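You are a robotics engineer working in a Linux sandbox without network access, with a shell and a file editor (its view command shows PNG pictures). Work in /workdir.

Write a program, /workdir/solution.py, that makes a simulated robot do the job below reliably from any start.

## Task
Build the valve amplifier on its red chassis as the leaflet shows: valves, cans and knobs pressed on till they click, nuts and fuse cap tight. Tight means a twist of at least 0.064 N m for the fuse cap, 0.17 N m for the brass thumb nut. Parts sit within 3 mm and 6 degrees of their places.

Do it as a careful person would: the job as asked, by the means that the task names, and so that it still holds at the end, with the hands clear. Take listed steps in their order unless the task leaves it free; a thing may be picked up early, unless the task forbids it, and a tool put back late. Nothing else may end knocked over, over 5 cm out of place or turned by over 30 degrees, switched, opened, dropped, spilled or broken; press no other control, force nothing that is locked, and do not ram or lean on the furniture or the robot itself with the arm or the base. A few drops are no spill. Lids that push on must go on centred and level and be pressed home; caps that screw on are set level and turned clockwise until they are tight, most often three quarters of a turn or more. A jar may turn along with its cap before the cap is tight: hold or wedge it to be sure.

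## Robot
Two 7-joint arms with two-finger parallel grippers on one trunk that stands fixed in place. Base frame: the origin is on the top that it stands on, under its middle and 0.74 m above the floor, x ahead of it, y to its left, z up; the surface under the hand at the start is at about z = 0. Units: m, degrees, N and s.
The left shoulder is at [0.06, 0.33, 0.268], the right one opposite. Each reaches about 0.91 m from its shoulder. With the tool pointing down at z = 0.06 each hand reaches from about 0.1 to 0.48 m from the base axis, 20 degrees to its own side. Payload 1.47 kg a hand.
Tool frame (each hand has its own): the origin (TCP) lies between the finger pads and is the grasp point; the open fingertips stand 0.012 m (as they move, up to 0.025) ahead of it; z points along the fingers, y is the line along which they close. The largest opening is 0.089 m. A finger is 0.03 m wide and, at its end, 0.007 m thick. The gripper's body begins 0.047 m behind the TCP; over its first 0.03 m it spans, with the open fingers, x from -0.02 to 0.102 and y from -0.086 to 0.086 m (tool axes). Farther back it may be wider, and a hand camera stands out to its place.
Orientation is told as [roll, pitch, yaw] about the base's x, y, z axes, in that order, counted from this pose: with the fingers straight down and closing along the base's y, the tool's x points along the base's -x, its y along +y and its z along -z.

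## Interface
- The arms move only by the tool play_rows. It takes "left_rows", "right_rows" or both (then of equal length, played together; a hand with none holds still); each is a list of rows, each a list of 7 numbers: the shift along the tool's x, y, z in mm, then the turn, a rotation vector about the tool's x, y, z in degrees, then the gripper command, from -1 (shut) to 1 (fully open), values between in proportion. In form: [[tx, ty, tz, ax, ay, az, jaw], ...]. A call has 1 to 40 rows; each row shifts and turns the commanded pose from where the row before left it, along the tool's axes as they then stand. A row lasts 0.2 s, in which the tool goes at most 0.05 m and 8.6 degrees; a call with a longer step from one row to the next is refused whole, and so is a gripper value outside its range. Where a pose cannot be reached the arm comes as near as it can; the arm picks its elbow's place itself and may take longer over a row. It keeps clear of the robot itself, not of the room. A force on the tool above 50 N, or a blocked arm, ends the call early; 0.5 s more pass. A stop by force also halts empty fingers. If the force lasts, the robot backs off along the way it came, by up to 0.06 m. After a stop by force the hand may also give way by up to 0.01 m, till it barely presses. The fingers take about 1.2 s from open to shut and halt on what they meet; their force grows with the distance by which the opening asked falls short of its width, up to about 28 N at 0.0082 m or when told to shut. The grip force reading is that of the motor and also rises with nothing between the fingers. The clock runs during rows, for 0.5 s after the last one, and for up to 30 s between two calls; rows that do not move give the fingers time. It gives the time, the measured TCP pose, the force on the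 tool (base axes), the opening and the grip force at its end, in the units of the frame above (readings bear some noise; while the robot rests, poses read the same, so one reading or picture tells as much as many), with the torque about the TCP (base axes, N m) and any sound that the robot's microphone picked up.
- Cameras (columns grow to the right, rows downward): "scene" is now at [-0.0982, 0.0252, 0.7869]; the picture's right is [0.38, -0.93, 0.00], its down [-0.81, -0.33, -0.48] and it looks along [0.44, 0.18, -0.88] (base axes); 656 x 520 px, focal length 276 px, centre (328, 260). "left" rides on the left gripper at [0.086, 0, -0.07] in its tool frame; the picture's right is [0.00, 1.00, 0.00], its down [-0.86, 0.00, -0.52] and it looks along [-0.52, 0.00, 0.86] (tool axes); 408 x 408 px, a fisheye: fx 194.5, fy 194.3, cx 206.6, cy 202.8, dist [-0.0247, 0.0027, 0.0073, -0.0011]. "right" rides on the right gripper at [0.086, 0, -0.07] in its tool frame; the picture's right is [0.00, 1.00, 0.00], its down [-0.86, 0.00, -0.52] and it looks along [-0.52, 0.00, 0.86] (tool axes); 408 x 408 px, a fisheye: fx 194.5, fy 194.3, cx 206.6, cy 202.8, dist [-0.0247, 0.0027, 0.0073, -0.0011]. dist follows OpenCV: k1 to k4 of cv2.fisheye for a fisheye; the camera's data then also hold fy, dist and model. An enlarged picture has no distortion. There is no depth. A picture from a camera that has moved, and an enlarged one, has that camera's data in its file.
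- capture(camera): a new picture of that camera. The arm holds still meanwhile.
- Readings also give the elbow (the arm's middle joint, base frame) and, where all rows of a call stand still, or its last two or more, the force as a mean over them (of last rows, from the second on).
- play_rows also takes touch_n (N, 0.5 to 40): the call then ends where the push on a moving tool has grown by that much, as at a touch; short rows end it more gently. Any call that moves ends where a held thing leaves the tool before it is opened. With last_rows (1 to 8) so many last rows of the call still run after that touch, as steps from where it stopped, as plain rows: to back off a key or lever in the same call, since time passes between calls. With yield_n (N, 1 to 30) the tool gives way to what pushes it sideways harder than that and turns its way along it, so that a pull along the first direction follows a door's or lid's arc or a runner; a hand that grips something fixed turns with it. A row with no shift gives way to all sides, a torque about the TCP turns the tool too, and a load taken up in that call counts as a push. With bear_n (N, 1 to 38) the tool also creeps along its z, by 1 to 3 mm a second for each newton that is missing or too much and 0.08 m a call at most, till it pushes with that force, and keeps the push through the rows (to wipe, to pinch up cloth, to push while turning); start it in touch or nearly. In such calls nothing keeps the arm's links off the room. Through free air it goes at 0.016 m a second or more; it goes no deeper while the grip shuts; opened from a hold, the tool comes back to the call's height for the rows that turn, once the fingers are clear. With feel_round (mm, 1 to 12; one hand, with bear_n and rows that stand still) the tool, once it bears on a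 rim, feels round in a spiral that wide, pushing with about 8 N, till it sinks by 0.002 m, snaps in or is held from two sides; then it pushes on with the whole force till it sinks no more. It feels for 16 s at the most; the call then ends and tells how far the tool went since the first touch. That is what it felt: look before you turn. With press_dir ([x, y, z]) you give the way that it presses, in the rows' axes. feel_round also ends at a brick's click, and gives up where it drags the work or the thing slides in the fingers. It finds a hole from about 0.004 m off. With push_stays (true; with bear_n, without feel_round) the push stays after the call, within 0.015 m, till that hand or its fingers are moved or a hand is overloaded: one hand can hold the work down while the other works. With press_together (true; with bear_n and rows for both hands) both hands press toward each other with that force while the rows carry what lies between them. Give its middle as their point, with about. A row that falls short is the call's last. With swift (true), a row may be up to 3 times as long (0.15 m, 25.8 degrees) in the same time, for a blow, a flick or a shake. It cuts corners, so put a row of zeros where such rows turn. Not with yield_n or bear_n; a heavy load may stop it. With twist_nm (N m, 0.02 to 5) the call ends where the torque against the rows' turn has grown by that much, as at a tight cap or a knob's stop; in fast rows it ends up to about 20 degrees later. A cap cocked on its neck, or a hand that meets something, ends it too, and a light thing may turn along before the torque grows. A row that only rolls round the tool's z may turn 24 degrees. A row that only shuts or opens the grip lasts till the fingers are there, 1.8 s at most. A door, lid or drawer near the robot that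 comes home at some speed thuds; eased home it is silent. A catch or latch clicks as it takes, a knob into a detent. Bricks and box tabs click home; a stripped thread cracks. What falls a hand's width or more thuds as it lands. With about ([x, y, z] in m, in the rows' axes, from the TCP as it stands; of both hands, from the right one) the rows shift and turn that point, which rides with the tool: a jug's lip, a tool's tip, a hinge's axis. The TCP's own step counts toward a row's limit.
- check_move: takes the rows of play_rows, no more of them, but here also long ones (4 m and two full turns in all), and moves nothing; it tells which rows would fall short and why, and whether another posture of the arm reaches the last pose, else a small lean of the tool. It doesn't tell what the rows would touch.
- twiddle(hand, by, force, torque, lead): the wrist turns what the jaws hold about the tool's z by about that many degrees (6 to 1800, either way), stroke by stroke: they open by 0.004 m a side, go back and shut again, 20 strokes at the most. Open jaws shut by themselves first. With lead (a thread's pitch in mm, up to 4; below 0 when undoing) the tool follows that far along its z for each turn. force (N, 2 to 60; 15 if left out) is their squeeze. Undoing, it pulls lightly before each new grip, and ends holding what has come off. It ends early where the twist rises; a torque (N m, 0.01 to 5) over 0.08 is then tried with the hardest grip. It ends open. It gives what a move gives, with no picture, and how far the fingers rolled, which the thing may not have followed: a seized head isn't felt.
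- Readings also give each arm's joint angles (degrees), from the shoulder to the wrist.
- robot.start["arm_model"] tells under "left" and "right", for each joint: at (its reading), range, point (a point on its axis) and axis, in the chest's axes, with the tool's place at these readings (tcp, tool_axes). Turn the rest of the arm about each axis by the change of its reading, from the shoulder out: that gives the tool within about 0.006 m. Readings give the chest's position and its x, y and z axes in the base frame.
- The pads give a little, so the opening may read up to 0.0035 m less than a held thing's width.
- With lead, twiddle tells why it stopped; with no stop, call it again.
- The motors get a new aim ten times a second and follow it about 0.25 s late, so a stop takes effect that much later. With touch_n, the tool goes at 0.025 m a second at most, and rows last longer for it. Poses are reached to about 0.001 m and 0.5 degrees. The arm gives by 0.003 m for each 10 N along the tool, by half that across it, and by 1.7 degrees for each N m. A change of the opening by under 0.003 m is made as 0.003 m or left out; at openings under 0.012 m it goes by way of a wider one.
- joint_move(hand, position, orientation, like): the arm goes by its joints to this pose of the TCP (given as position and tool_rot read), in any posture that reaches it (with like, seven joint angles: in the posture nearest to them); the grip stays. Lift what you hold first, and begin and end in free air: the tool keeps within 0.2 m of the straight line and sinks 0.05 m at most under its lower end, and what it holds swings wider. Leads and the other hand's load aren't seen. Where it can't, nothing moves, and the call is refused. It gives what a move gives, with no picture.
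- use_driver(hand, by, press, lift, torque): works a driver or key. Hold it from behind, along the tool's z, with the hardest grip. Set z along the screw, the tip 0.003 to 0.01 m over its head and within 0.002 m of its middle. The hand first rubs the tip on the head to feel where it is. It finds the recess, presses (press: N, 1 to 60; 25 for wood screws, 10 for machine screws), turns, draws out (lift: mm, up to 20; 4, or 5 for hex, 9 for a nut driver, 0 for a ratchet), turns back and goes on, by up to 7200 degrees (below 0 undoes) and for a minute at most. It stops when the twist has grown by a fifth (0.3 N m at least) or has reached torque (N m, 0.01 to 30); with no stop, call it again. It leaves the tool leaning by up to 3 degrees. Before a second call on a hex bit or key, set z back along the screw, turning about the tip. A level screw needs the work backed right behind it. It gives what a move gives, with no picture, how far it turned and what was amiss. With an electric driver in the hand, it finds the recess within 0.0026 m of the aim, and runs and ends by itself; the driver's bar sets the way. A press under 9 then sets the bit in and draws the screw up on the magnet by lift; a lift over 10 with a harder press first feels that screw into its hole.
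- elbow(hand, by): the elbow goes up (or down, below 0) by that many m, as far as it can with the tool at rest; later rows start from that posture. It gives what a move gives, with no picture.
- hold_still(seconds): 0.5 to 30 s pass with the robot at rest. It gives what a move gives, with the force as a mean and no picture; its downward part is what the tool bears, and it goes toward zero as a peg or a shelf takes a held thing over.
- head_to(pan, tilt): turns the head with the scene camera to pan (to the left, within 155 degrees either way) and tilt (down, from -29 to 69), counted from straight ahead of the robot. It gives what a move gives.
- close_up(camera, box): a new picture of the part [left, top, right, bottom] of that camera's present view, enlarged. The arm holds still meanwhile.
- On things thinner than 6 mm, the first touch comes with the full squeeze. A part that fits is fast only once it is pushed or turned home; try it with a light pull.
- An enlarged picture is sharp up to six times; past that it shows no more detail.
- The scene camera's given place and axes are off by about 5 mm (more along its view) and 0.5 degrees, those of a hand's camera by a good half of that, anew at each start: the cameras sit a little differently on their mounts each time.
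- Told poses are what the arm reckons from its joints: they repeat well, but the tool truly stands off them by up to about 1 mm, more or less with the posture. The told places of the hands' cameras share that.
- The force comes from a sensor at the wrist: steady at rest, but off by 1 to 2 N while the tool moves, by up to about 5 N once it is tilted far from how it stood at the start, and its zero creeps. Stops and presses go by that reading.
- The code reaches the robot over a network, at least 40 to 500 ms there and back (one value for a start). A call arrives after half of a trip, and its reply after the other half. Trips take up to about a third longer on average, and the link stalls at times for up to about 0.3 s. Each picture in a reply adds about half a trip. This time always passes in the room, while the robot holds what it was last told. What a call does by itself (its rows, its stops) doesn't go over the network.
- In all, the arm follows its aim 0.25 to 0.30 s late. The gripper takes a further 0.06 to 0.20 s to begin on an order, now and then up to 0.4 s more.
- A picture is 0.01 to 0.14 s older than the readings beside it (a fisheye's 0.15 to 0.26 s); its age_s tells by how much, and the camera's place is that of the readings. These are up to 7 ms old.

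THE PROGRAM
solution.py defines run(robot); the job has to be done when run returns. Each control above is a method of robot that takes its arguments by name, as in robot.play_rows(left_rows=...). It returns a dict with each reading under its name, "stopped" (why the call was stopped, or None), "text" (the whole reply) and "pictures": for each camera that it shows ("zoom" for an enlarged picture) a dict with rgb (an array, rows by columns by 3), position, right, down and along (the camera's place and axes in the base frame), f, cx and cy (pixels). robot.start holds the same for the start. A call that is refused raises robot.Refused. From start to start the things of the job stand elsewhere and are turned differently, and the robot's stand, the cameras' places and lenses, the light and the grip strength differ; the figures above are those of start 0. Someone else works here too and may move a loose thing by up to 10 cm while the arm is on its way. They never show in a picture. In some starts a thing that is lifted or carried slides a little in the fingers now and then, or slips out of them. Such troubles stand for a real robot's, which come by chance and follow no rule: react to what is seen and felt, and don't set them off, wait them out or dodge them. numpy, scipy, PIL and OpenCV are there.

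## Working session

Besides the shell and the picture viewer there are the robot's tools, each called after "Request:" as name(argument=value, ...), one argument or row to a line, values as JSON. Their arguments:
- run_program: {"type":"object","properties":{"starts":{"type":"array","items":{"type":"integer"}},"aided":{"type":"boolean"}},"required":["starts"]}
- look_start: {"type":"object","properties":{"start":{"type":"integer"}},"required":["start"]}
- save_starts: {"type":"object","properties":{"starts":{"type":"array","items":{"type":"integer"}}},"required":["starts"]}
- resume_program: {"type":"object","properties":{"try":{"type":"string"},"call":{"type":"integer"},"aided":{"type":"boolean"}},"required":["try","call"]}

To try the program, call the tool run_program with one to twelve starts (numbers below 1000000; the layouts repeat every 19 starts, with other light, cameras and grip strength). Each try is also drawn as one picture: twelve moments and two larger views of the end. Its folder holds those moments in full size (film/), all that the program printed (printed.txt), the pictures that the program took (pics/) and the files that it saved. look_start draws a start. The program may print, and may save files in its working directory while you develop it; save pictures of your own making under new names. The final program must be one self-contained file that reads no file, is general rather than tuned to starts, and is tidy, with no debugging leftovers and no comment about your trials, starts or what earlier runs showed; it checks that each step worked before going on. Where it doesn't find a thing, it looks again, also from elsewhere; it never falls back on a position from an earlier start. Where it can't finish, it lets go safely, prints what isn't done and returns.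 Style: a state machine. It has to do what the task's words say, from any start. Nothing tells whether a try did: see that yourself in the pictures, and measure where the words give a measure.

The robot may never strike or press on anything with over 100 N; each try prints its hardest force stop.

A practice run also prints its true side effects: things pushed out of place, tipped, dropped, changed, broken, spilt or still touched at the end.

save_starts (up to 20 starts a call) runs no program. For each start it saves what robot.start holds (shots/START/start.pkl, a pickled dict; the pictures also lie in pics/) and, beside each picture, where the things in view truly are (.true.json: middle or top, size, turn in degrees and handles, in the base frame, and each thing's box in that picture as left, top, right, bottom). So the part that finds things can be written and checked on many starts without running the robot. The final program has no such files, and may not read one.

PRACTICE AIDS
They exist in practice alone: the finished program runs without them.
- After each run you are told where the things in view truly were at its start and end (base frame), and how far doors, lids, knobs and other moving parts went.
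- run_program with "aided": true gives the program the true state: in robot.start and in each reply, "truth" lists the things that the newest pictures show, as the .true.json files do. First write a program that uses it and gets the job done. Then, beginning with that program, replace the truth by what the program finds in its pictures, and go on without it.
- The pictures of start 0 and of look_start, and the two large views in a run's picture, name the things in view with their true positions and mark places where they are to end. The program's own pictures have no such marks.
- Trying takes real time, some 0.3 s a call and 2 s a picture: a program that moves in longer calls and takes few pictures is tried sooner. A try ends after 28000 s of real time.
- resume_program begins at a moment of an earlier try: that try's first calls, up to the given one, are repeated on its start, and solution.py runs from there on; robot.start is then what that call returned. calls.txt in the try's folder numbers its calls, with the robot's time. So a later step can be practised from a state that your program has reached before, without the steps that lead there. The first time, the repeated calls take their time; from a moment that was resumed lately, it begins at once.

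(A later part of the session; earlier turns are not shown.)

Request:
run_program(
  starts=[123,124,125,126,127,128,130,131,133,134,135,136],
  aided=true,
)

```text
start 123: the program ran to its end; ended at 1309 s after 761 calls; force stops 0; side effects: none; picture: runs/028_start123/film.png
truly, at the start (base frame, m): amplifier chassis middle [0.275, 0.225, 0.077], turned -90.0 degrees; fuse middle [0.23, 0.01, 0.025], turned -90.0 degrees; valve guard middle [0.375, -0.07, 0.02], turned -90.0 degrees; small valve middle [0.299, 0.568, 0.02], turned 13.0 degrees; screening can middle [0.318, 0.453, 0.023], turned 24.0 degrees; power valve middle [0.305, 0.01, 0.053], turned -90.0 degrees; small valve middle [0.212, 0.497, 0.02], turned 141.0 degrees; screening can middle [0.406, 0.601, 0.023], turned 46.0 degrees; power valve middle [0.318, -0.1, 0.024], turned 115.0 degrees; rectifier valve middle [0.28, -0.169, 0.023], turned 43.0 degrees; cream knob middle [0.2, 0.609, 0.014], turned 32.0 degrees; cream knob middle [0.341, 0.399, 0.019], turned -147.0 degrees; cream knob middle [0.255, 0.451, 0.019], turned 135.0 degrees; fuse cap middle [0.217, -0.092, 0.02], turned 4.0 degrees; brass thumb nut middle [0.261, -0.106, 0.016], turned 107.0 degrees; brass thumb nut middle [0.26, -0.058, 0.016], turned -162.0 degrees
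truly, at the end (base frame, m): amplifier chassis middle [0.275, 0.225, 0.077], turned -90.0 degrees; fuse middle [0.215, 0.135, 0.061], turned -88.0 degrees; valve guard middle [0.27, 0.224, 0.138], turned -90.0 degrees; small valve middle [0.27, 0.307, 0.075], turned 162.0 degrees; screening can middle [0.27, 0.307, 0.077], turned -70.0 degrees; power valve middle [0.27, 0.202, 0.088], turned -70.0 degrees; small valve middle [0.27, 0.261, 0.075], turned -80.0 degrees; screening can middle [0.27, 0.261, 0.077], turned -71.0 degrees; power valve middle [0.27, 0.146, 0.088], turned 119.0 degrees; rectifier valve middle [0.331, 0.225, 0.082], turned 152.0 degrees; cream knob middle [0.218, 0.215, 0.058], turned -20.0 degrees; cream knob middle [0.218, 0.325, 0.058], turned 172.0 degrees; cream knob middle [0.218, 0.27, 0.058], turned -135.0 degrees; fuse cap middle [0.216, 0.135, 0.066], turned 67.0 degrees; brass thumb nut middle [0.27, 0.106, 0.148], turned 70.0 degrees; brass thumb nut middle [0.27, 0.344, 0.148], turned 75.0 degrees
first nut t=662 tight0.28@2183
second nut t=832 tight0.29@2185
fuse cap: the fingers met something on their way to the part
fuse cap: the fingers met something on their way to the part
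fuse cap: the fingers met something on their way to the part
fuse cap: the fingers met something on their way to the part
fuse cap t=1189 Xtighten@527 Xtighten@534 Xtighten@541 Xtighten@548 tight0.13@1057
The amplifier is built.
end t=1309 calls=761 real=2012 cpu=115

start 124: the program ran to its end; ended at 1345 s after 618 calls; force stops 0; side effects: none; picture: runs/028_start124/film.png
truly, at the start (base frame, m): amplifier chassis middle [0.29, 0.231, 0.077], turned -147.0 degrees; fuse middle [0.23, 0.01, 0.025], turned -90.0 degrees; valve guard middle [0.375, -0.07, 0.02], turned -90.0 degrees; small valve middle [0.338, 0.464, 0.02], turned 93.0 degrees; screening can middle [0.337, 0.552, 0.023], turned 47.0 degrees; power valve middle [0.305, 0.01, 0.053], turned -90.0 degrees; small valve middle [0.296, 0.461, 0.019], turned 30.0 degrees; screening can middle [0.363, 0.41, 0.023], turned -174.0 degrees; power valve middle [0.284, -0.094, 0.024], turned 51.0 degrees; rectifier valve middle [0.144, -0.038, 0.015], turned -62.0 degrees; cream knob middle [0.147, 0.535, 0.01], turned 135.0 degrees; cream knob middle [0.386, 0.466, 0.019], turned 139.0 degrees; cream knob middle [0.205, 0.571, 0.019], turned -149.0 degrees; fuse cap middle [0.347, -0.248, 0.011], turned 97.0 degrees; brass thumb nut middle [0.22, -0.2, 0.016], turned -179.0 degrees; brass thumb nut middle [0.28, -0.211, 0.011], turned -112.0 degrees
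truly, at the end (base frame, m): amplifier chassis middle [0.29, 0.231, 0.077], turned -146.0 degrees; fuse middle [0.182, 0.23, 0.061], turned 141.0 degrees; valve guard middle [0.286, 0.235, 0.138], turned -147.0 degrees; small valve middle [0.317, 0.255, 0.075], turned 96.0 degrees; screening can middle [0.317, 0.255, 0.077], turned 68.0 degrees; power valve middle [0.267, 0.222, 0.088], turned -150.0 degrees; small valve middle [0.355, 0.28, 0.075], turned -59.0 degrees; screening can middle [0.355, 0.281, 0.077], turned -100.0 degrees; power valve middle [0.222, 0.192, 0.088], turned 10.0 degrees; rectifier valve middle [0.321, 0.184, 0.082], turned 19.0 degrees; cream knob middle [0.147, 0.535, 0.01], turned 135.0 degrees; cream knob middle [0.386, 0.466, 0.019], turned 139.0 degrees; cream knob middle [0.205, 0.571, 0.019], turned -149.0 degrees; fuse cap middle [0.182, 0.23, 0.069], turned -163.0 degrees; brass thumb nut middle [0.386, 0.301, 0.148], turned 117.0 degrees; brass thumb nut middle [0.188, 0.169, 0.148], turned 85.0 degrees
first small valve t=343 put_down
first nut t=796 tight0.30@2192
second nut t=1006 tight0.25@2122
fuse cap: the fingers met something on their way to the part
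fuse cap: the fingers met something on their way to the part
fuse cap: the fingers met something on their way to the part
fuse cap: the fingers met something on their way to the part
fuse cap: the fingers met something on their way to the part
fuse cap: the fingers met something on their way to the part
fuse cap: the fingers met something on their way to the part
fuse cap: the fingers met something on their way to the part
fuse cap: the fingers met something on their way to the part
fuse cap: the fingers met something on their way to the part
fuse cap: the fingers met something on their way to the part
fuse cap: the fingers met something on their way to the part
fuse cap: the fingers met something on their way to the part
fuse cap: the fingers met something on their way to the part
Not done: fuse cap, middle knob, left knob, right knob
end t=1345 calls=618 real=1909 cpu=115  Xtighten@525 Xtighten@532 Xtighten@539 Xtighten@546 Xtighten@553 Xtighten@560 Xtighten@567 Xtighten@574 Xtighten@581 Xtighten@588 Xtighten@595 Xtighten@602 Xtighten@609 Xtighten@616

start 125: the program ran to its end; ended at 1228 s after 737 calls; force stops 0; side effects: none; picture: runs/028_start125/film.png
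truly, at the start (base frame, m): amplifier chassis middle [0.275, 0.225, 0.077], turned -90.0 degrees; fuse middle [0.23, 0.01, 0.025], turned -90.0 degrees; valve guard middle [0.375, -0.07, 0.02], turned -90.0 degrees; small valve middle [0.287, 0.472, 0.02], turned -138.0 degrees; screening can middle [0.227, 0.551, 0.023], turned 60.0 degrees; power valve middle [0.313, -0.023, 0.024], turned 0.0 degrees; small valve middle [0.343, 0.578, 0.02], turned -180.0 degrees; screening can middle [0.304, 0.537, 0.023], turned 85.0 degrees; power valve middle [0.305, -0.07, 0.053], turned -90.0 degrees; rectifier valve middle [0.305, -0.15, 0.047], turned -90.0 degrees; cream knob middle [0.381, 0.413, 0.019], turned -172.0 degrees; cream knob middle [0.342, 0.435, 0.019], turned 100.0 degrees; cream knob middle [0.393, 0.472, 0.019], turned -45.0 degrees; fuse cap middle [0.235, -0.201, 0.021], turned -94.0 degrees; brass thumb nut middle [0.293, -0.212, 0.01], turned 2.0 degrees; brass thumb nut middle [0.192, -0.155, 0.016], turned 65.0 degrees
truly, at the end (base frame, m): amplifier chassis middle [0.275, 0.225, 0.077], turned -90.0 degrees; fuse middle [0.217, 0.135, 0.061], turned 98.0 degrees; valve guard middle [0.27, 0.224, 0.138], turned -90.0 degrees; small valve middle [0.27, 0.307, 0.075], turned -112.0 degrees; screening can middle [0.27, 0.307, 0.077], turned -62.0 degrees; power valve middle [0.27, 0.201, 0.088], turned 141.0 degrees; small valve middle [0.27, 0.261, 0.075], turned -76.0 degrees; screening can middle [0.27, 0.261, 0.077], turned 130.0 degrees; power valve middle [0.27, 0.147, 0.088], turned 36.0 degrees; rectifier valve middle [0.331, 0.225, 0.082], turned -96.0 degrees; cream knob middle [0.218, 0.215, 0.058], turned -102.0 degrees;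 cream knob middle [0.218, 0.27, 0.058], turned -119.0 degrees; cream knob middle [0.218, 0.325, 0.058], turned -112.0 degrees; fuse cap middle [0.216, 0.135, 0.066], turned 93.0 degrees; brass thumb nut middle [0.27, 0.344, 0.148], turned -28.0 degrees; brass thumb nut middle [0.27, 0.106, 0.148], turned 63.0 degrees
second power valve: the part did not go home
second power valve t=197 Xfit@124
first nut t=632 tight0.26@2152
second nut t=806 tight0.29@2184
fuse cap t=1106 tight0.20@1081
The amplifier is built.
end t=1228 calls=737 real=1928 cpu=113

start 126: the program ran to its end; ended at 1132 s after 648 calls; force stops 0; side effects: none; picture: runs/028_start126/film.png
truly, at the start (base frame, m): amplifier chassis middle [0.275, 0.225, 0.077], turned -90.0 degrees; fuse middle [0.23, 0.01, 0.025], turned -90.0 degrees; valve guard middle [0.375, -0.07, 0.02], turned -90.0 degrees; small valve middle [0.346, 0.47, 0.02], turned -36.0 degrees; screening can middle [0.361, 0.392, 0.023], turned -177.0 degrees; power valve middle [0.31, 0.048, 0.024], turned -128.0 degrees; small valve middle [0.246, 0.422, 0.02], turned 46.0 degrees; screening can middle [0.278, 0.596, 0.023], turned 35.0 degrees; power valve middle [0.282, -0.103, 0.025], turned -107.0 degrees; rectifier valve middle [0.1, -0.044, 0.015], turned -10.0 degrees; cream knob middle [0.393, 0.583, 0.019], turned -1.0 degrees; cream knob middle [0.196, 0.587, 0.019], turned -77.0 degrees; cream knob middle [0.294, 0.541, 0.019], turned 147.0 degrees; fuse cap middle [0.23, -0.045, 0.025], turned -90.0 degrees; brass thumb nut middle [0.254, -0.2, 0.016], turned 58.0 degrees; brass thumb nut middle [0.223, -0.129, 0.016], turned 3.0 degrees
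truly, at the end (base frame, m): amplifier chassis middle [0.275, 0.225, 0.077], turned -90.0 degrees; fuse middle [0.215, 0.135, 0.061], turned -62.0 degrees; valve guard middle [0.269, 0.224, 0.138], turned -90.0 degrees; small valve middle [0.27, 0.261, 0.075], turned -55.0 degrees; screening can middle [0.27, 0.261, 0.077], turned 130.0 degrees; power valve middle [0.27, 0.147, 0.088], turned 110.0 degrees; small valve middle [0.27, 0.306, 0.076], turned -150.0 degrees; screening can middle [0.27, 0.307, 0.077], turned -72.0 degrees; power valve middle [0.27, 0.2, 0.088], turned 125.0 degrees; rectifier valve middle [0.331, 0.225, 0.082], turned 51.0 degrees; cream knob middle [0.393, 0.583, 0.019], turned -1.0 degrees; cream knob middle [0.196, 0.587, 0.019], turned -77.0 degrees; cream knob middle [0.294, 0.541, 0.019], turned 147.0 degrees; fuse cap middle [0.216, 0.135, 0.069], turned -90.0 degrees; brass thumb nut middle [0.27, 0.106, 0.148], turned -52.0 degrees; brass thumb nut middle [0.27, 0.344, 0.148], turned 26.0 degrees
first nut t=686 tight0.30@2177
second nut t=891 tight0.29@2274
fuse cap: the fingers met something on their way to the part
fuse cap: the fingers met something on their way to the part
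fuse cap: the fingers met something on their way to the part
fuse cap: the fingers met something on their way to the part
fuse cap: the fingers met something on their way to the part
fuse cap: the fingers met something on their way to the part
fuse cap: the fingers met something on their way to the part
fuse cap: the fingers met something on their way to the part
fuse cap: the fingers met something on their way to the part
fuse cap: the fingers met something on their way to the part
fuse cap: the fingers met something on their way to the part
fuse cap: the fingers met something on their way to the part
fuse cap: the fingers met something on their way to the part
fuse cap: the fingers met something on their way to the part
Not done: fuse cap, middle knob, left knob, right knob
end t=1132 calls=648 real=1790 cpu=111  Xtighten@555 Xtighten@562 Xtighten@569 Xtighten@576 Xtighten@583 Xtighten@590 Xtighten@597 Xtighten@604 Xtighten@611 Xtighten@618 Xtighten@625 Xtighten@632 Xtighten@639 Xtighten@646

start 127: the program ran to its end; ended at 388 s after 267 calls; force stops 0; side effects: none; picture: runs/028_start127/film.png
truly, at the start (base frame, m): amplifier chassis middle [0.303, 0.228, 0.077], turned 16.0 degrees; fuse middle [0.23, 0.01, 0.025], turned -90.0 degrees; valve guard middle [0.375, -0.07, 0.02], turned -90.0 degrees; small valve middle [0.223, 0.313, 0.011], turned -80.0 degrees; screening can middle [0.357, 0.609, 0.021], turned -31.0 degrees; power valve middle [0.305, 0.01, 0.053], turned -90.0 degrees; small valve middle [0.345, 0.529, 0.02], turned -65.0 degrees; screening can middle [0.414, 0.43, 0.022], turned 66.0 degrees; power valve middle [0.257, -0.143, 0.024], turned 52.0 degrees; rectifier valve middle [0.251, -0.06, 0.024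], turned -119.0 degrees; cream knob middle [0.259, 0.593, 0.019], turned 26.0 degrees; cream knob middle [0.196, 0.491, 0.019], turned -40.0 degrees; cream knob middle [0.244, 0.515, 0.019], turned -173.0 degrees; fuse cap middle [0.172, -0.041, 0.011], turned 170.0 degrees; brass thumb nut middle [0.199, -0.111, 0.016], turned -32.0 degrees; brass thumb nut middle [0.202, -0.183, 0.016], turned -162.0 degrees
truly, at the end (base frame, m): amplifier chassis middle [0.303, 0.228, 0.077], turned 16.0 degrees; fuse middle [0.23, 0.01, 0.025], turned -90.0 degrees; valve guard middle [0.375, -0.07, 0.02], turned -90.0 degrees; small valve middle [0.223, 0.313, 0.011], turned -80.0 degrees; screening can middle [0.357, 0.609, 0.021], turned -31.0 degrees; power valve middle [0.38, 0.244, 0.088], turned 70.0 degrees; small valve middle [0.377, 0.446, 0.02], turned -29.0 degrees; screening can middle [0.418, 0.428, 0.021], turned 66.0 degrees; power valve middle [0.328, 0.23, 0.088], turned -112.0 degrees; rectifier valve middle [0.288, 0.282, 0.082], turned -121.0 degrees; cream knob middle [0.259, 0.593, 0.019], turned 26.0 degrees; cream knob middle [0.196, 0.491, 0.019], turned -40.0 degrees; cream knob middle [0.244, 0.515, 0.019], turned -173.0 degrees; fuse cap middle [0.172, -0.041, 0.011], turned 170.0 degrees; brass thumb nut middle [0.199, -0.111, 0.016], turned -32.0 degrees; brass thumb nut middle [0.202, -0.183, 0.016], turned -162.0 degrees
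first small valve: the fingers cannot get at the small valve
first small valve: the fingers did not close on the part as they should
first small valve: the fingers cannot get at the small valve
first small valve: the fingers cannot get at the small valve
first small valve: the fingers cannot get at the small valve
first small valve: the fingers cannot get at the small valve
first small valve: the fingers met something on their way to the part
first small valve: the fingers cannot get at the small valve
first small valve: the fingers cannot get at the small valve
first small valve: the right hand did not get there: stopped in row 17 (left hand): the arm was blocked (arm near the other arm); the commanded pose is now the measured one
first small valve: the fingers met something on their way to the part
first small valve: the fingers cannot get at the small valve
first small valve: the fingers did not close on the part as they should
first small valve: the fingers met something on their way to the part
Not done: first small valve, second small valve, first can, second can, guard, first nut, second nut, fuse, fuse cap, middle knob, left knob, right knob
end t=388 calls=267 real=602 cpu=96  Xclear_way@139 Xpick@150 Xclear_way@164 Xclear_way@181 Xclear_way@187 Xclear_way@194 Xpick@203 Xclear_way@210 Xclear_way@216 !leant@225 Xpick@225 Xpick@234 Xclear_way@241 Xpick@254 Xpick@265

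start 128: the program ran to its end; ended at 1242 s after 643 calls; force stops 0; side effects: none; picture: runs/028_start128/film.png
truly, at the start (base frame, m): amplifier chassis middle [0.275, 0.225, 0.077], turned -90.0 degrees; fuse middle [0.23, 0.01, 0.025], turned -90.0 degrees; valve guard middle [0.375, -0.07, 0.02], turned -90.0 degrees; small valve middle [0.208, 0.442, 0.02], turned 170.0 degrees; screening can middle [0.372, 0.391, 0.023], turned -17.0 degrees; power valve middle [0.305, 0.01, 0.053], turned -90.0 degrees; small valve middle [0.303, 0.465, 0.02], turned 107.0 degrees; screening can middle [0.241, 0.6, 0.023], turned 23.0 degrees; power valve middle [0.084, -0.108, 0.016], turned -169.0 degrees; rectifier valve middle [0.294, -0.108, 0.024], turned -121.0 degrees; cream knob middle [0.303, 0.611, 0.014], turned -10.0 degrees; cream knob middle [0.249, 0.511, 0.019], turned -53.0 degrees; cream knob middle [0.199, 0.401, 0.019], turned 89.0 degrees; fuse cap middle [0.222, -0.196, 0.021], turned 82.0 degrees; brass thumb nut middle [0.292, -0.186, 0.016], turned -96.0 degrees; brass thumb nut middle [0.23, -0.155, 0.016], turned -90.0 degrees
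truly, at the end (base frame, m): amplifier chassis middle [0.275, 0.225, 0.077], turned -90.0 degrees; fuse middle [0.217, 0.134, 0.061], turned -104.0 degrees; valve guard middle [0.271, 0.225, 0.138], turned -90.0 degrees; small valve middle [0.27, 0.307, 0.075], turned 7.0 degrees; screening can middle [0.27, 0.307, 0.077], turned 119.0 degrees; power valve middle [0.27, 0.147, 0.088], turned -140.0 degrees; small valve middle [0.27, 0.261, 0.075], turned -69.0 degrees; screening can middle [0.27, 0.261, 0.077], turned -54.0 degrees; power valve middle [0.27, 0.201, 0.088], turned 162.0 degrees; rectifier valve middle [0.332, 0.225, 0.082], turned 141.0 degrees; cream knob middle [0.303, 0.611, 0.014], turned -10.0 degrees; cream knob middle [0.249, 0.511, 0.019], turned -53.0 degrees; cream knob middle [0.199, 0.401, 0.019], turned 89.0 degrees; fuse cap middle [0.216, 0.135, 0.069], turned 76.0 degrees; brass thumb nut middle [0.27, 0.106, 0.148], turned 164.0 degrees; brass thumb nut middle [0.27, 0.344, 0.148], turned -141.0 degrees
guard: the part did not go home
guard t=535 Xfit@289
first nut t=721 tight0.28@2212
second nut t=948 tight0.26@2211
fuse cap: the fingers met something on their way to the part
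fuse cap: the fingers met something on their way to the part
fuse cap: the fingers met something on their way to the part
fuse cap: the fingers met something on their way to the part
fuse cap: the fingers met something on their way to the part
fuse cap: the fingers met something on their way to the part
fuse cap: the fingers met something on their way to the part
fuse cap: the fingers met something on their way to the part
fuse cap: the fingers met something on their way to the part
fuse cap: the fingers met something on their way to the part
fuse cap: the fingers met something on their way to the part
fuse cap: the fingers met something on their way to the part
fuse cap: the fingers met something on their way to the part
fuse cap: the fingers met something on their way to the part
Not done: fuse cap, middle knob, left knob, right knob
end t=1242 calls=643 real=1813 cpu=112  Xtighten@550 Xtighten@557 Xtighten@564 Xtighten@571 Xtighten@578 Xtighten@585 Xtighten@592 Xtighten@599 Xtighten@606 Xtighten@613 Xtighten@620 Xtighten@627 Xtighten@634 Xtighten@641

start 130: the program ran to its end; ended at 593 s after 326 calls; force stops 1, the hardest at 50 N; side effects: va guard is still touched; picture: runs/028_start130/film.png
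truly, at the start (base frame, m): amplifier chassis middle [0.284, 0.204, 0.077], turned 176.0 degrees; valve guard middle [0.375, -0.07, 0.02], turned -90.0 degrees; small valve middle [0.273, 0.563, 0.02], turned 10.0 degrees; screening can middle [0.251, 0.438, 0.023], turned 2.0 degrees; power valve middle [0.305, 0.01, 0.053], turned -90.0 degrees; small valve middle [0.145, 0.563, 0.011], turned -5.0 degrees; screening can middle [0.381, 0.478, 0.023], turned -84.0 degrees; power valve middle [0.302, 0.058, 0.024], turned 175.0 degrees; rectifier valve middle [0.334, -0.117, 0.024], turned 23.0 degrees; cream knob middle [0.352, 0.401, 0.019], turned 30.0 degrees; cream knob middle [0.141, 0.5, 0.01], turned 151.0 degrees; cream knob middle [0.309, 0.55, 0.019], turned -105.0 degrees; fuse cap middle [0.259, -0.106, 0.021], turned -69.0 degrees; brass thumb nut middle [0.304, -0.215, 0.011], turned -9.0 degrees; brass thumb nut middle [0.176, -0.17, 0.011], turned 98.0 degrees; amplifier leaflet middle [0.581, 0.171, 0.133], turned -87.0 degrees
truly, at the end (base frame, m): amplifier chassis middle [0.284, 0.204, 0.077], turned 176.0 degrees; valve guard middle [0.285, 0.208, 0.258], turned 176.0 degrees; small valve middle [0.366, 0.203, 0.075], turned 86.0 degrees; screening can middle [0.366, 0.203, 0.077], turned 21.0 degrees; power valve middle [0.26, 0.211, 0.088], turned -110.0 degrees; small valve middle [0.32, 0.207, 0.075], turned -129.0 degrees; screening can middle [0.32, 0.207, 0.077], turned 27.0 degrees; power valve middle [0.206, 0.215, 0.088], turned -45.0 degrees; rectifier valve middle [0.28, 0.148, 0.082], turned -109.0 degrees; cream knob middle [0.352, 0.401, 0.019], turned 31.0 degrees; cream knob middle [0.141, 0.5, 0.01], turned 151.0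 degrees; cream knob middle [0.309, 0.55, 0.019], turned -105.0 degrees; fuse cap middle [0.26, -0.111, 0.02], turned -73.0 degrees; brass thumb nut middle [0.304, -0.215, 0.011], turned -9.0 degrees; brass thumb nut middle [0.176, -0.17, 0.011], turned 98.0 degrees; blue patch lead middle [0.468, 0.593, 0.011]
guard: the part did not go home
guard: the part did not go home
guard: the part did not go home
guard: found nowhere to put the part down
guard: found nowhere to put the part down
guard: found nowhere to put the part down
guard: found nowhere to put the part down
guard: found nowhere to put the part down
guard: found nowhere to put the part down
guard: found nowhere to put the part down
guard: found nowhere to put the part down
guard: found nowhere to put the part down
guard: found nowhere to put the part down
guard: found nowhere to put the part down
guard: found nowhere to put the part down
guard: found nowhere to put the part down
found nowhere to put the part down
dev stop
end t=582 calls=326 real=966 cpu=66  Xfit@286 Xfit@298 Xfit@310 Xput_down@312 Xput_down@314 Xput_down@315 Xput_down@316 Xput_down@317 Xput_down@318 Xput_down@319 Xput_down@320 Xput_down@321 Xput_down@322 Xput_down@323 Xput_down@324 Xput_down@325 Xput_down@326

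start 131: the program ran to its end; ended at 33 s after 47 calls; force stops 0; side effects: none; picture: runs/028_start131/film.png
truly, at the start (base frame, m): amplifier chassis middle [0.299, 0.256, 0.077], turned -7.0 degrees; fuse middle [0.23, 0.01, 0.025], turned -90.0 degrees; valve guard middle [0.375, -0.07, 0.02], turned -90.0 degrees; small valve middle [0.303, 0.444, 0.02], turned 67.0 degrees; screening can middle [0.122, 0.425, 0.014], turned 4.0 degrees; power valve middle [0.305, 0.01, 0.053], turned -90.0 degrees; small valve middle [0.26, 0.58, 0.019], turned -48.0 degrees; screening can middle [0.418, 0.462, 0.023], turned -102.0 degrees; power valve middle [0.305, -0.07, 0.053], turned -90.0 degrees; rectifier valve middle [0.27, -0.284, 0.015], turned -52.0 degrees; cream knob middle [0.342, 0.607, 0.01], turned 40.0 degrees; cream knob middle [0.356, 0.402, 0.019], turned -30.0 degrees; cream knob middle [0.332, 0.495, 0.019], turned 111.0 degrees; fuse cap middle [0.23, -0.045, 0.025], turned -90.0 degrees; brass thumb nut middle [0.191, -0.102, 0.016], turned -32.0 degrees; brass thumb nut middle [0.25, -0.112, 0.016], turned -163.0 degrees
truly, at the end (base frame, m): amplifier chassis middle [0.299, 0.256, 0.077], turned -7.0 degrees; valve guard middle [0.375, -0.07, 0.02], turned -90.0 degrees; small valve middle [0.303, 0.444, 0.02], turned 67.0 degrees; screening can middle [0.122, 0.425, 0.014], turned 4.0 degrees; power valve middle [0.305, 0.01, 0.053], turned -90.0 degrees; small valve middle [0.26, 0.58, 0.019], turned -48.0 degrees; screening can middle [0.418, 0.462, 0.023], turned -102.0 degrees; power valve middle [0.305, -0.07, 0.053], turned -90.0 degrees; rectifier valve middle [0.27, -0.284, 0.015], turned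 -52.0 degrees; cream knob middle [0.342, 0.607, 0.01], turned 40.0 degrees; cream knob middle [0.356, 0.402, 0.019], turned -30.0 degrees; cream knob middle [0.332, 0.495, 0.019], turned 111.0 degrees; fuse cap middle [0.23, -0.045, 0.025], turned -90.0 degrees; brass thumb nut middle [0.191, -0.102, 0.016], turned -32.0 degrees; brass thumb nut middle [0.25, -0.112, 0.016], turned -163.0 degrees; small valve board middle [0.307, 0.487, 0.009], turned -89.0 degrees
rectifier: the left hand did not get there: out of reach
rectifier: the left hand did not get there: out of reach
rectifier: the left hand did not get there: out of reach
rectifier: the left hand did not get there: out of reach
rectifier: the left hand did not get there: out of reach
rectifier: the left hand did not get there: out of reach
rectifier: the left hand did not get there: out of reach
rectifier: the left hand did not get there: out of reach
rectifier: the left hand did not get there: out of reach
rectifier: the left hand did not get there: out of reach
rectifier: the left hand did not get there: out of reach
rectifier: the left hand did not get there: out of reach
rectifier: the left hand did not get there: out of reach
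rectifier: the left hand did not get there: out of reach
rectifier: the left hand did not get there: out of reach
rectifier: the left hand did not get there: out of reach
the left hand did not get there: out of reach
dev stop
end t=33 calls=47 real=43 cpu=4  !out of reach@2 Xsurvey@2 !leant@3 !out of reach@5 Xsurvey@5 !leant@6 !out of reach@8 Xsurvey@8 !leant@9 !out of reach@11 Xsurvey@11 !leant@12 !out of reach@14 Xsurvey@14 !leant@15 !out of reach@17 Xsurvey@17 !leant@18 !out of reach@20 Xsurvey@20 !leant@21 !out of reach@23 Xsurvey@23 !leant@24 !out of reach@26 Xsurvey@26 !leant@27 !out of reach@29 Xsurvey@29 !leant@30 !out of reach@32 Xsurvey@32 !leant@33 !out of reach@35 Xsurvey@35 !leant@36 !out of reach@38 Xsurvey@38 !leant@39 !out of reach@41 Xsurvey@41 !leant@42 !out of reach@43 Xfinish@43 !leant@44 !out of reach@45 Xfinish@45 !leant@46 !leant@47 !out of reach@47 Xfinish@47

start 133: the program ran to its end; ended at 1641 s after 849 calls; force stops 0; side effects: none; picture: runs/028_start133/film.png
truly, at the start (base frame, m): amplifier chassis middle [0.291, 0.206, 0.077], turned -159.0 degrees; valve guard middle [0.375, -0.07, 0.02], turned -90.0 degrees; small valve middle [0.444, 0.349, 0.011], turned 147.0 degrees; screening can middle [0.346, 0.51, 0.023], turned 131.0 degrees; power valve middle [0.305, 0.01, 0.053], turned -90.0 degrees; small valve middle [0.336, 0.412, 0.019], turned -166.0 degrees; screening can middle [0.181, 0.501, 0.021], turned 79.0 degrees; power valve middle [0.305, -0.07, 0.053], turned -90.0 degrees; rectifier valve middle [0.306, -0.185, 0.024], turned -13.0 degrees; cream knob middle [0.262, 0.649, 0.01], turned -92.0 degrees; cream knob middle [0.213, 0.371, 0.011], turned 170.0 degrees; cream knob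 middle [0.415, 0.51, 0.019], turned 90.0 degrees; fuse cap middle [0.255, -0.06, 0.021], turned 71.0 degrees; brass thumb nut middle [0.181, -0.152, 0.009], turned -4.0 degrees; brass thumb nut middle [0.198, -0.094, 0.016], turned 178.0 degrees; blue plug middle [0.449, 0.496, 0.015], turned 49.0 degrees
truly, at the end (base frame, m): amplifier chassis middle [0.291, 0.204, 0.077], turned -158.0 degrees; valve guard middle [0.289, 0.208, 0.138], turned 22.0 degrees; small valve middle [0.365, 0.238, 0.076], turned -155.0 degrees; screening can middle [0.366, 0.239, 0.077], turned 60.0 degrees; power valve middle [0.267, 0.2, 0.088], turned -159.0 degrees; small valve middle [0.323, 0.223, 0.076], turned -155.0 degrees; screening can middle [0.323, 0.222, 0.077], turned 156.0 degrees; power valve middle [0.217, 0.18, 0.088], turned 161.0 degrees; rectifier valve middle [0.312, 0.153, 0.082], turned -97.0 degrees; cream knob middle [0.261, 0.253, 0.058], turned -68.0 degrees; cream knob middle [0.312, 0.274, 0.058], turned 43.0 degrees; cream knob middle [0.364, 0.294, 0.058], turned 32.0 degrees; fuse cap middle [0.186, 0.226, 0.066], turned 34.0 degrees; brass thumb nut middle [0.4, 0.253, 0.148], turned 33.0 degrees; brass thumb nut middle [0.179, 0.165, 0.148], turned 83.0 degrees; blue patch lead middle [0.468, 0.593, 0.011]
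second small valve: the fingers met something on their way to the part
second small valve: the fingers met something on their way to the part
second small valve t=354 !leant@154 Xpick@154 !leant@164 Xpick@164
first nut t=753 tight0.26@2263
second nut t=957 tight0.32@2183
fuse cap t=1402 tight0.32@1075
middle knob: the fingers did not close on the part as they should
middle knob t=1534 Xpick@743 put_down
The amplifier is built.
end t=1641 calls=849 real=2278 cpu=122

start 134: the program ran to its end; ended at 1389 s after 750 calls; force stops 0; side effects: none; picture: runs/028_start134/film.png
truly, at the start (base frame, m): amplifier chassis middle [0.285, 0.213, 0.077], turned -90.0 degrees; fuse middle [0.23, -0.003, 0.025], turned -89.0 degrees; valve guard middle [0.376, -0.081, 0.02], turned -89.0 degrees; small valve middle [0.261, 0.489, 0.019], turned -59.0 degrees; screening can middle [0.301, 0.608, 0.021], turned -31.0 degrees; power valve middle [0.305, -0.002, 0.053], turned -89.0 degrees; small valve middle [0.202, 0.594, 0.019], turned -161.0 degrees; screening can middle [0.271, 0.399, 0.023], turned -6.0 degrees; power valve middle [0.316, -0.053, 0.024], turned -103.0 degrees; rectifier valve middle [0.249, -0.186, 0.024], turned -58.0 degrees; cream knob middle [0.319, 0.545, 0.019], turned -112.0 degrees; cream knob middle [0.381, 0.403, 0.019], turned -112.0 degrees; cream knob middle [0.399, 0.542, 0.019], turned -44.0 degrees; fuse cap middle [0.231, -0.058, 0.025], turned -89.0 degrees; brass thumb nut middle [0.206, -0.113, 0.016], turned 166.0 degrees; brass thumb nut middle [0.196, -0.172, 0.016], turned -21.0 degrees
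truly, at the end (base frame, m): amplifier chassis middle [0.285, 0.213, 0.077], turned -90.0 degrees; fuse middle [0.226, 0.123, 0.061], turned -56.0 degrees; valve guard middle [0.279, 0.214, 0.138], turned 90.0 degrees; small valve middle [0.28, 0.296, 0.075], turned -59.0 degrees; screening can middle [0.28, 0.249, 0.077], turned -73.0 degrees; power valve middle [0.28, 0.136, 0.088], turned -139.0 degrees; small valve middle [0.28, 0.25, 0.075], turned -51.0 degrees; screening can middle [0.28, 0.295, 0.077], turned -141.0 degrees; power valve middle [0.28, 0.189, 0.088], turned 120.0 degrees; rectifier valve middle [0.341, 0.213, 0.082], turned 140.0 degrees; cream knob middle [0.228, 0.258, 0.058], turned -69.0 degrees; cream knob middle [0.228, 0.313, 0.058], turned 180.0 degrees; cream knob middle [0.228, 0.203, 0.057], turned -135.0 degrees; fuse cap middle [0.226, 0.123, 0.066], turned -101.0 degrees; brass thumb nut middle [0.28, 0.332, 0.148], turned 172.0 degrees; brass thumb nut middle [0.28, 0.094, 0.148], turned -29.0 degrees
first nut t=678 tight0.30@2190
second nut t=880 tight0.30@2181
fuse cap: the fingers did not close on the part as they should
fuse cap t=1253 Xpick@486 search search tight0.14@1056
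The amplifier is built.
end t=1389 calls=750 real=2155 cpu=120

start 135: the program ran to its end; ended at 1375 s after 763 calls; force stops 0; side effects: none; picture: runs/028_start135/film.png
truly, at the start (base frame, m): amplifier chassis middle [0.297, 0.196, 0.077], turned -3.0 degrees; fuse middle [0.23, 0.01, 0.025], turned -90.0 degrees; valve guard middle [0.375, -0.07, 0.02], turned -90.0 degrees; small valve middle [0.244, 0.458, 0.02], turned -94.0 degrees; screening can middle [0.31, 0.537, 0.023], turned 128.0 degrees; power valve middle [0.179, -0.063, 0.021], turned -147.0 degrees; small valve middle [0.285, 0.585, 0.02], turned 80.0 degrees; screening can middle [0.358, 0.486, 0.023], turned 160.0 degrees; power valve middle [0.284, -0.181, 0.024], turned -63.0 degrees; rectifier valve middle [0.32, -0.024, 0.024], turned -138.0 degrees; cream knob middle [0.367, 0.554, 0.019], turned 64.0 degrees; cream knob middle [0.242, 0.517, 0.019], turned -41.0 degrees; cream knob middle [0.343, 0.436, 0.019], turned 69.0 degrees; fuse cap middle [0.2, -0.162, 0.021], turned -110.0 degrees; brass thumb nut middle [0.255, -0.085, 0.016], turned -102.0 degrees; brass thumb nut middle [0.321, -0.108, 0.016], turned -124.0 degrees
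truly, at the end (base frame, m): amplifier chassis middle [0.297, 0.196, 0.077], turned -2.0 degrees; fuse middle [0.384, 0.133, 0.061], turned 0.0 degrees; valve guard middle [0.296, 0.19, 0.138], turned 178.0 degrees; small valve middle [0.215, 0.194, 0.075], turned 81.0 degrees; screening can middle [0.261, 0.192, 0.077], turned 50.0 degrees; power valve middle [0.321, 0.19, 0.088], turned -131.0 degrees; small valve middle [0.261, 0.192, 0.076], turned 62.0 degrees; screening can middle [0.215, 0.194, 0.077], turned -28.0 degrees; power valve middle [0.375, 0.187, 0.088], turned -133.0 degrees; rectifier valve middle [0.3, 0.251, 0.082], turned -108.0 degrees; cream knob middle [0.195, 0.143, 0.058], turned -24.0 degrees; cream knob middle [0.25, 0.141, 0.058], turned 72.0 degrees; cream knob middle [0.305, 0.138, 0.057], turned -77.0 degrees; fuse cap middle [0.385, 0.133, 0.066], turned -148.0 degrees; brass thumb nut middle [0.416, 0.186, 0.148], turned -91.0 degrees; brass thumb nut middle [0.178, 0.196, 0.148], turned -141.0 degrees
second can: the fingers met something on their way to the part
second can t=476 Xpick@254
first nut t=778 tight0.29@2294
second nut t=972 tight0.26@2187
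fuse cap t=1256 tight0.16@1074
The amplifier is built.
end t=1375 calls=763 real=2135 cpu=114

start 136: the program ran to its end; ended at 498 s after 367 calls; force stops 0; side effects: none; picture: runs/028_start136/film.png
truly, at the start (base frame, m): amplifier chassis middle [0.275, 0.225, 0.077], turned -90.0 degrees; fuse middle [0.23, 0.01, 0.025], turned -90.0 degrees; valve guard middle [0.375, -0.07, 0.02], turned -90.0 degrees; small valve middle [0.328, 0.406, 0.02], turned -43.0 degrees; screening can middle [0.419, 0.437, 0.023], turned -12.0 degrees; power valve middle [0.305, 0.01, 0.053], turned -90.0 degrees; small valve middle [0.352, 0.529, 0.02], turned 172.0 degrees; screening can middle [0.385, 0.357, 0.014], turned 38.0 degrees; power valve middle [0.26, -0.216, 0.021], turned -109.0 degrees; rectifier valve middle [0.314, -0.212, 0.02], turned -111.0 degrees; cream knob middle [0.27, 0.5, 0.019], turned -177.0 degrees; cream knob middle [0.272, 0.43, 0.019], turned 144.0 degrees; cream knob middle [0.249, 0.557, 0.019], turned 139.0 degrees; fuse cap middle [0.21, -0.185, 0.021], turned -84.0 degrees; brass thumb nut middle [0.273, -0.117, 0.016], turned 144.0 degrees; brass thumb nut middle [0.181, -0.118, 0.009], turned -114.0 degrees
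truly, at the end (base frame, m): amplifier chassis middle [0.275, 0.225, 0.077], turned -90.0 degrees; fuse middle [0.229, 0.009, 0.025], turned -90.0 degrees; valve guard middle [0.375, -0.071, 0.02], turned -90.0 degrees; small valve middle [0.24, -0.056, 0.037], turned 35.0 degrees; screening can middle [0.419, 0.437, 0.023], turned -12.0 degrees; power valve middle [0.27, 0.147, 0.088], turned -140.0 degrees; small valve middle [0.27, 0.307, 0.075], turned 35.0 degrees; screening can middle [0.385, 0.357, 0.014], turned 38.0 degrees; power valve middle [0.271, 0.201, 0.088], turned 165.0 degrees; rectifier valve middle [0.331, 0.225, 0.082], turned 153.0 degrees; cream knob middle [0.27, 0.5, 0.019], turned -177.0 degrees; cream knob middle [0.272, 0.43, 0.019], turned 144.0 degrees; cream knob middle [0.249, 0.557, 0.019], turned 139.0 degrees; fuse cap middle [0.209, -0.19, 0.02], turned -82.0 degrees; brass thumb nut middle [0.273, -0.118, 0.016], turned 144.0 degrees; brass thumb nut middle [0.181, -0.118, 0.009], turned -114.0 degrees
second small valve: the second hand met something on its way to the part
second small valve: the second hand did not get hold of the part
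second small valve: the second hand did not get hold of the part
second small valve: the second hand did not get hold of the part
second small valve: the second hand did not get hold of the part
second small valve: the second hand did not get hold of the part
second small valve: the second hand did not get hold of the part
second small valve: the second hand did not get hold of the part
second small valve: the second hand did not get hold of the part
second small valve: the second hand met something on its way to the part
second small valve: the second hand did not get hold of the part
second small valve: the second hand did not get hold of the part
second small valve: the second hand did not get hold of the part
Not done: second small valve, first can, second can, guard, first nut, second nut, fuse, fuse cap, middle knob, left knob, right knob
end t=498 calls=367 real=779 cpu=52  put_down Xpass_over@205 Xpass_over@217 Xpass_over@230 Xpass_over@243 Xpass_over@256 Xpass_over@269 Xpass_over@282 Xpass_over@295 Xpass_over@308 Xpass_over@319 Xpass_over@331 Xpass_over@344 Xpass_over@357 put_down
```

```bash
cd /workdir; cat dev/f.sh; cat dev/brief.sh; cd runs; . ../dev/f.sh; f 028_start124 512 533 330
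```

```text
f () 
{ 
    awk -v a=$2 -v b=$3 '{n=$1; gsub(/[\[\]]/,"",n); if (n+0>=a && n+0<=b) print}' $1/log.txt | grep -v "cpu " | sed 's/play_rows //; s/press_dir=\[[^]]*\]//; s/stopped in row \([0-9]*\) ([a-z]* hand):/STOP\1/; s/_rows//g' | cut -c1-${4:-230}
}
# brief.sh RUN [from_call [to_call]] : the gist of a log
awk -v a=${2:-0} -v b=${3:-9999} '{n=$1; gsub(/[\[\]]/,"",n); if (n+0>=a && n+0<=b) print}' /workdir/runs/$1/log.txt | grep "INSPECT .*->\|HOLD\|SETBACK\|bear_n\|^   \[[0-9]*\]  [LR]\|stopped\|leant\|REFUSED\|heard" | sed 's/ -> phi.*//; s/play_rows [a-z]*_rows=//; s/press_dir=\[[^]]*\]//; s/ q\[[^]]*\]//; s/stopped in row \([0-9]*\) ([a-z]* hand):/STOP\1/; s/it sank and bears again.*/sank/; s/the [a-z]* tool went since the first touch//' | cut -c1-230
512 1120.3 check_move right=14  every row is in reach
513 1125.2 right=11 swift=True  R [182.9,227.9,142.5] [0.0,0.0,130.2] F[0.3,0.5,0.1] T[-0.1,0.05,0.01] w22.9/28.1 q[67,24,12,100,-6,57,131]
514 1125.2 close_up camera=right 
   [514] HOLD phi0[4,41]x-0  err[-0.2 -0.  -2.7] tilt 0/1 -> phi0[4,41]x-0  err[-0.2 -0.  -2.7] tilt 0/1
515 1128.2 right=6 touch_n=4  R [183.5,229.1,125.4] [0.1,0.0,130.2] F[0.1,0.6,0.0] T[-0.11,0.02,0.01] w22.9/27.9 q[67,26,12,100,-6,54,132]
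516 1131.9 right=14 bear_n=3   R [183.4,229.0,106.7] [0.0,0.0,130.2] F[0.0,0.6,0.0] T[-0.12,0.0,0.0] w22.9/27.9 q[67,28,12,101,-7,52,132]
517 1150.9 right=3 bear_n=5  feel_round=4  R [181.6,230.3,96.2] [-0.2,0.1,129.9] F[0.9,1.2,0.8] T[-0.07,0.0,0.0] w22.9/28.0 q[68,28,11,102,-7,51,133] the right tool went since the first touch: [-0.0016, 0.0008, -0.006] STOP3 it sank and bears again, or is held from two sides
518 1152.6 right=1  R [181.7,230.3,96.1] [-0.1,0.1,129.9] F[0.1,0.5,0.0] T[-0.09,0.02,0.0] w33.2/0.0 q[68,28,11,102,-7,51,133]
519 1153.9 right=2  R [181.3,229.9,146.5] [-0.2,0.1,129.9] F[0.2,0.7,-0.4] T[-0.13,0.05,-0.01] w33.2/0.1 q[68,24,12,99,-6,57,132]
   [519] == TIGHTEN fuse cap
520 1153.9 check_move right=8  every row is in reach
521 1157.3 right=8 swift=True  R [238.1,267.4,229.3] [0.0,-0.1,-109.9] F[0.0,0.7,-0.2] T[-0.12,0.01,0.0] w33.2/0.0 q[53,34,30,74,-17,76,12]
522 1157.3 close_up camera=right 
   [522] CHASSIS 290.4 230.1 -146.24 ([0.29, 0.231, 0.077], -146.0) 
523 1157.3 check_move right=21  every row is in reach
524 1162.8 right=10 swift=True  R [182.9,228.1,123.9] [0.0,-0.2,149.8] F[0.0,0.6,0.0] T[-0.11,0.01,0.0] w33.2/0.2 q[64,26,15,101,-8,54,113]
525 1165.4 right=9 touch_n=4  R [183.0,228.5,108.3] [0.1,-0.1,149.8] F[0.0,-0.4,1.2] T[-0.11,0.04,-0.02] w33.2/0.2 q[65,28,15,101,-8,52,113] STOP8 the force on the tool changed by as much as was asked
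   [525] SETBACK the fingers met something on their way to the part
   [525] == RECOVER fuse cap
526 1167.1 right=3  R [183.3,228.4,168.1] [0.2,0.2,149.8] F[0.1,0.1,-0.5] T[-0.04,0.03,0.01] w33.2/0.3 q[64,23,16,97,-7,61,112]
   [526] == CHOOSE fuse cap
   [526] == TIGHTEN fuse cap
527 1167.1 check_move right=9  every row is in reach
528 1170.7 right=9 swift=True  R [237.2,267.5,230.2] [0.0,0.2,-110.0] F[0.0,0.4,-0.4] T[-0.08,0.01,0.0] w33.2/0.2 q[53,34,29,74,-16,76,12]
529 1170.7 close_up camera=right 
   [529] CHASSIS 290.4 230.2 -146.22 ([0.29, 0.231, 0.077], -146.0) 
530 1170.7 check_move right=21  every row is in reach
531 1176.3 right=10 swift=True  R [182.9,228.1,124.1] [0.1,0.0,150.2] F[0.2,0.7,-0.2] T[-0.12,0.04,0.0] w33.2/0.0 q[65,26,15,101,-8,54,113]
532 1178.8 right=9 touch_n=4  R [182.8,228.8,108.3] [0.1,0.0,149.7] F[0.2,-0.2,0.5] T[-0.1,0.05,-0.01] w33.2/0.1 q[65,28,14,101,-8,52,113] STOP8 the force on the tool changed by as much as was asked
   [532] SETBACK the fingers met something on their way to the part
   [532] == RECOVER fuse cap
533 1180.4 right=3  R [183.4,228.3,167.7] [0.0,0.0,149.7] F[0.2,0.6,-0.4] T[-0.11,0.05,0.0] w33.2/0.1 q[65,23,15,97,-7,60,112]
   [533] == CHOOSE fuse cap
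   [533] == TIGHTEN fuse cap
```

```bash
cd /workdir/runs; head -12 028_start131/log.txt | cut -c1-700; cat ../dev/src/20_chassis.py | sed -n 1,50p
```

```text
   [0] == SURVEY rectifier
1 0.0 check_move right_rows=10 left_rows=10  left hand would fall short: row 4, 5, 6, 7, 8, 9, 10 (row 4: the arm would meet the robot's body; short by 0.042 m and 17.0 degrees; another posture of the arm reaches the last pose)
2 1.8 play_rows left_rows=8 swift=True  L [348.1,452.2,343.2] [-0.2,-0.4,-60.9] F[-0.1,-0.1,0.3] T[0.02,-0.01,0.0] w88.8/0.0 q[118,-101,-20,114,-59,156,-175] left hand out of reach, approached as far as the arm can: row 4 (row 4: the arm would meet the robot's body; short by 0.042 m and 16.0 degrees)
   [2] SETBACK the left hand did not get there: out of reach
   [2] == RECOVER rectifier
3 2.8 play_rows right_rows=3  R [460.6,8.9,354.1] [-0.5,0.7,0.1] F[0.1,0.2,-0.3] T[-0.03,0.02,0.0] w88.8/0.0 q[32,11,10,83,-2,87,-139] the right wrist leant on something, up to 36 N stops so far: 1 stopped in row 3 (right hand): the arm was blocked
   [3] cpu 0.0
   [3] == SURVEY rectifier
4 2.8 check_move right_rows=10 left_rows=10  left hand would fall short: row 1, 2, 3, 4, 5, 6, 7, 8, 9, 10 (row 1: the arm would meet the robot's body; short by 0.045 m and 18.0 degrees; another posture of the arm reaches the last pose)
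5 3.9 play_rows left_rows=5 swift=True  L [348.0,453.1,343.0] [-0.2,-0.1,-60.7] F[-0.2,0.0,0.1] T[0.01,-0.04,0.0] w88.8/0.1 q[118,-101,-20,114,-59,157,-175] left hand out of reach, approached as far as the arm can: row 1 (row 1: the arm would meet the robot's body; short by 0.045 m and 19.0 degrees) stops so far: 1
   [5] SETBACK the left hand did not get there: out of reach
   [5] == RECOVER rectifier
# ---------------------------------------------------------------------------------------------- the chassis

# mm, in the chassis's own axes: x along the row of sockets, y toward the transformers, z up from the bench
DECK = 45
DIALS = [(-100, -57), (-45, -57), (10, -57)]
POSTS = [(-118, -5), (118, -5)]
CHASSIS_SOLIDS = [("box", 0, 0, 0, DECK, 270, 170), ("box", -87, 55, DECK, 99, 72, 46), ("box", 87, 55, DECK, 99, 72, 46),
                  *[("rod", x, y, DECK, 135, 6) for x, y in POSTS], *[("rod", x, y, 135, 153, 3) for x, y in POSTS],
                  *[("rod", x, y, DECK, 60, 3) for x, y in DIALS], ("rod", 90, -58, DECK, 58, 7),
                  ("rod", 0, 55, DECK, 56, 16), ("rod", 25, -5, DECK, 56, 17), ("rod", 78, -5, DECK, 56, 17),
                  ("rod", -80, -5, DECK, 56, 12), ("rod", -35, -5, DECK, 56, 12)]


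@dataclass
class Chassis:
    x: float
    y: float
    yaw: float

    def at(self, local):
        """Base-frame places of points given in the chassis's mm."""
        return np.asarray(local, float) * MM @ rotation(self.yaw * UP).T + [self.x, self.y, 0]

    def solids(self):
        return [box(self.at([x, y, (low + high) / 2]), np.array([*size, high - low]) * MM, self.yaw) if shape == "box"
                else rod(self.at([x, y, low]), self.at([x, y, high]), size[0] * MM)
                for shape, x, y, low, high, *size in CHASSIS_SOLIDS]

    def updated(self, seen):
        """The pose after a new sighting: halfway to it if it differs no more than sightings do."""
        posts = [(*post, DECK) for post in POSTS]
        if np.linalg.norm(seen.at(posts) - self.at(posts), axis=1).max() > 0.002:
            return seen
        return Chassis((self.x + seen.x) / 2, (self.y + seen.y) / 2, (self.yaw + seen.yaw) / 2)

    def dial_marks(self):
        return self.at([(x, y + side, DECK) for x, y in DIALS for side in (-15, 15)])

    def dial_strip(self):
        return self.at([[x, y, DECK] for x in (-135, 45) for y in (-92, -22)])


def lattice(xs, ys, z):
    return np.stack(np.broadcast_arrays(xs[:, None], ys[None, :], z), -1).astype(float)


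def resample(picture, error, points):
    """The picture's colours at a lattice of points, and how many pixels inside its frame each of them lies."""
    pixels = project(picture, error, points).astype(np.float32)
    inside = np.minimum(pixels, picture["rgb"].shape[0] - 1 - pixels).min(-1)
```

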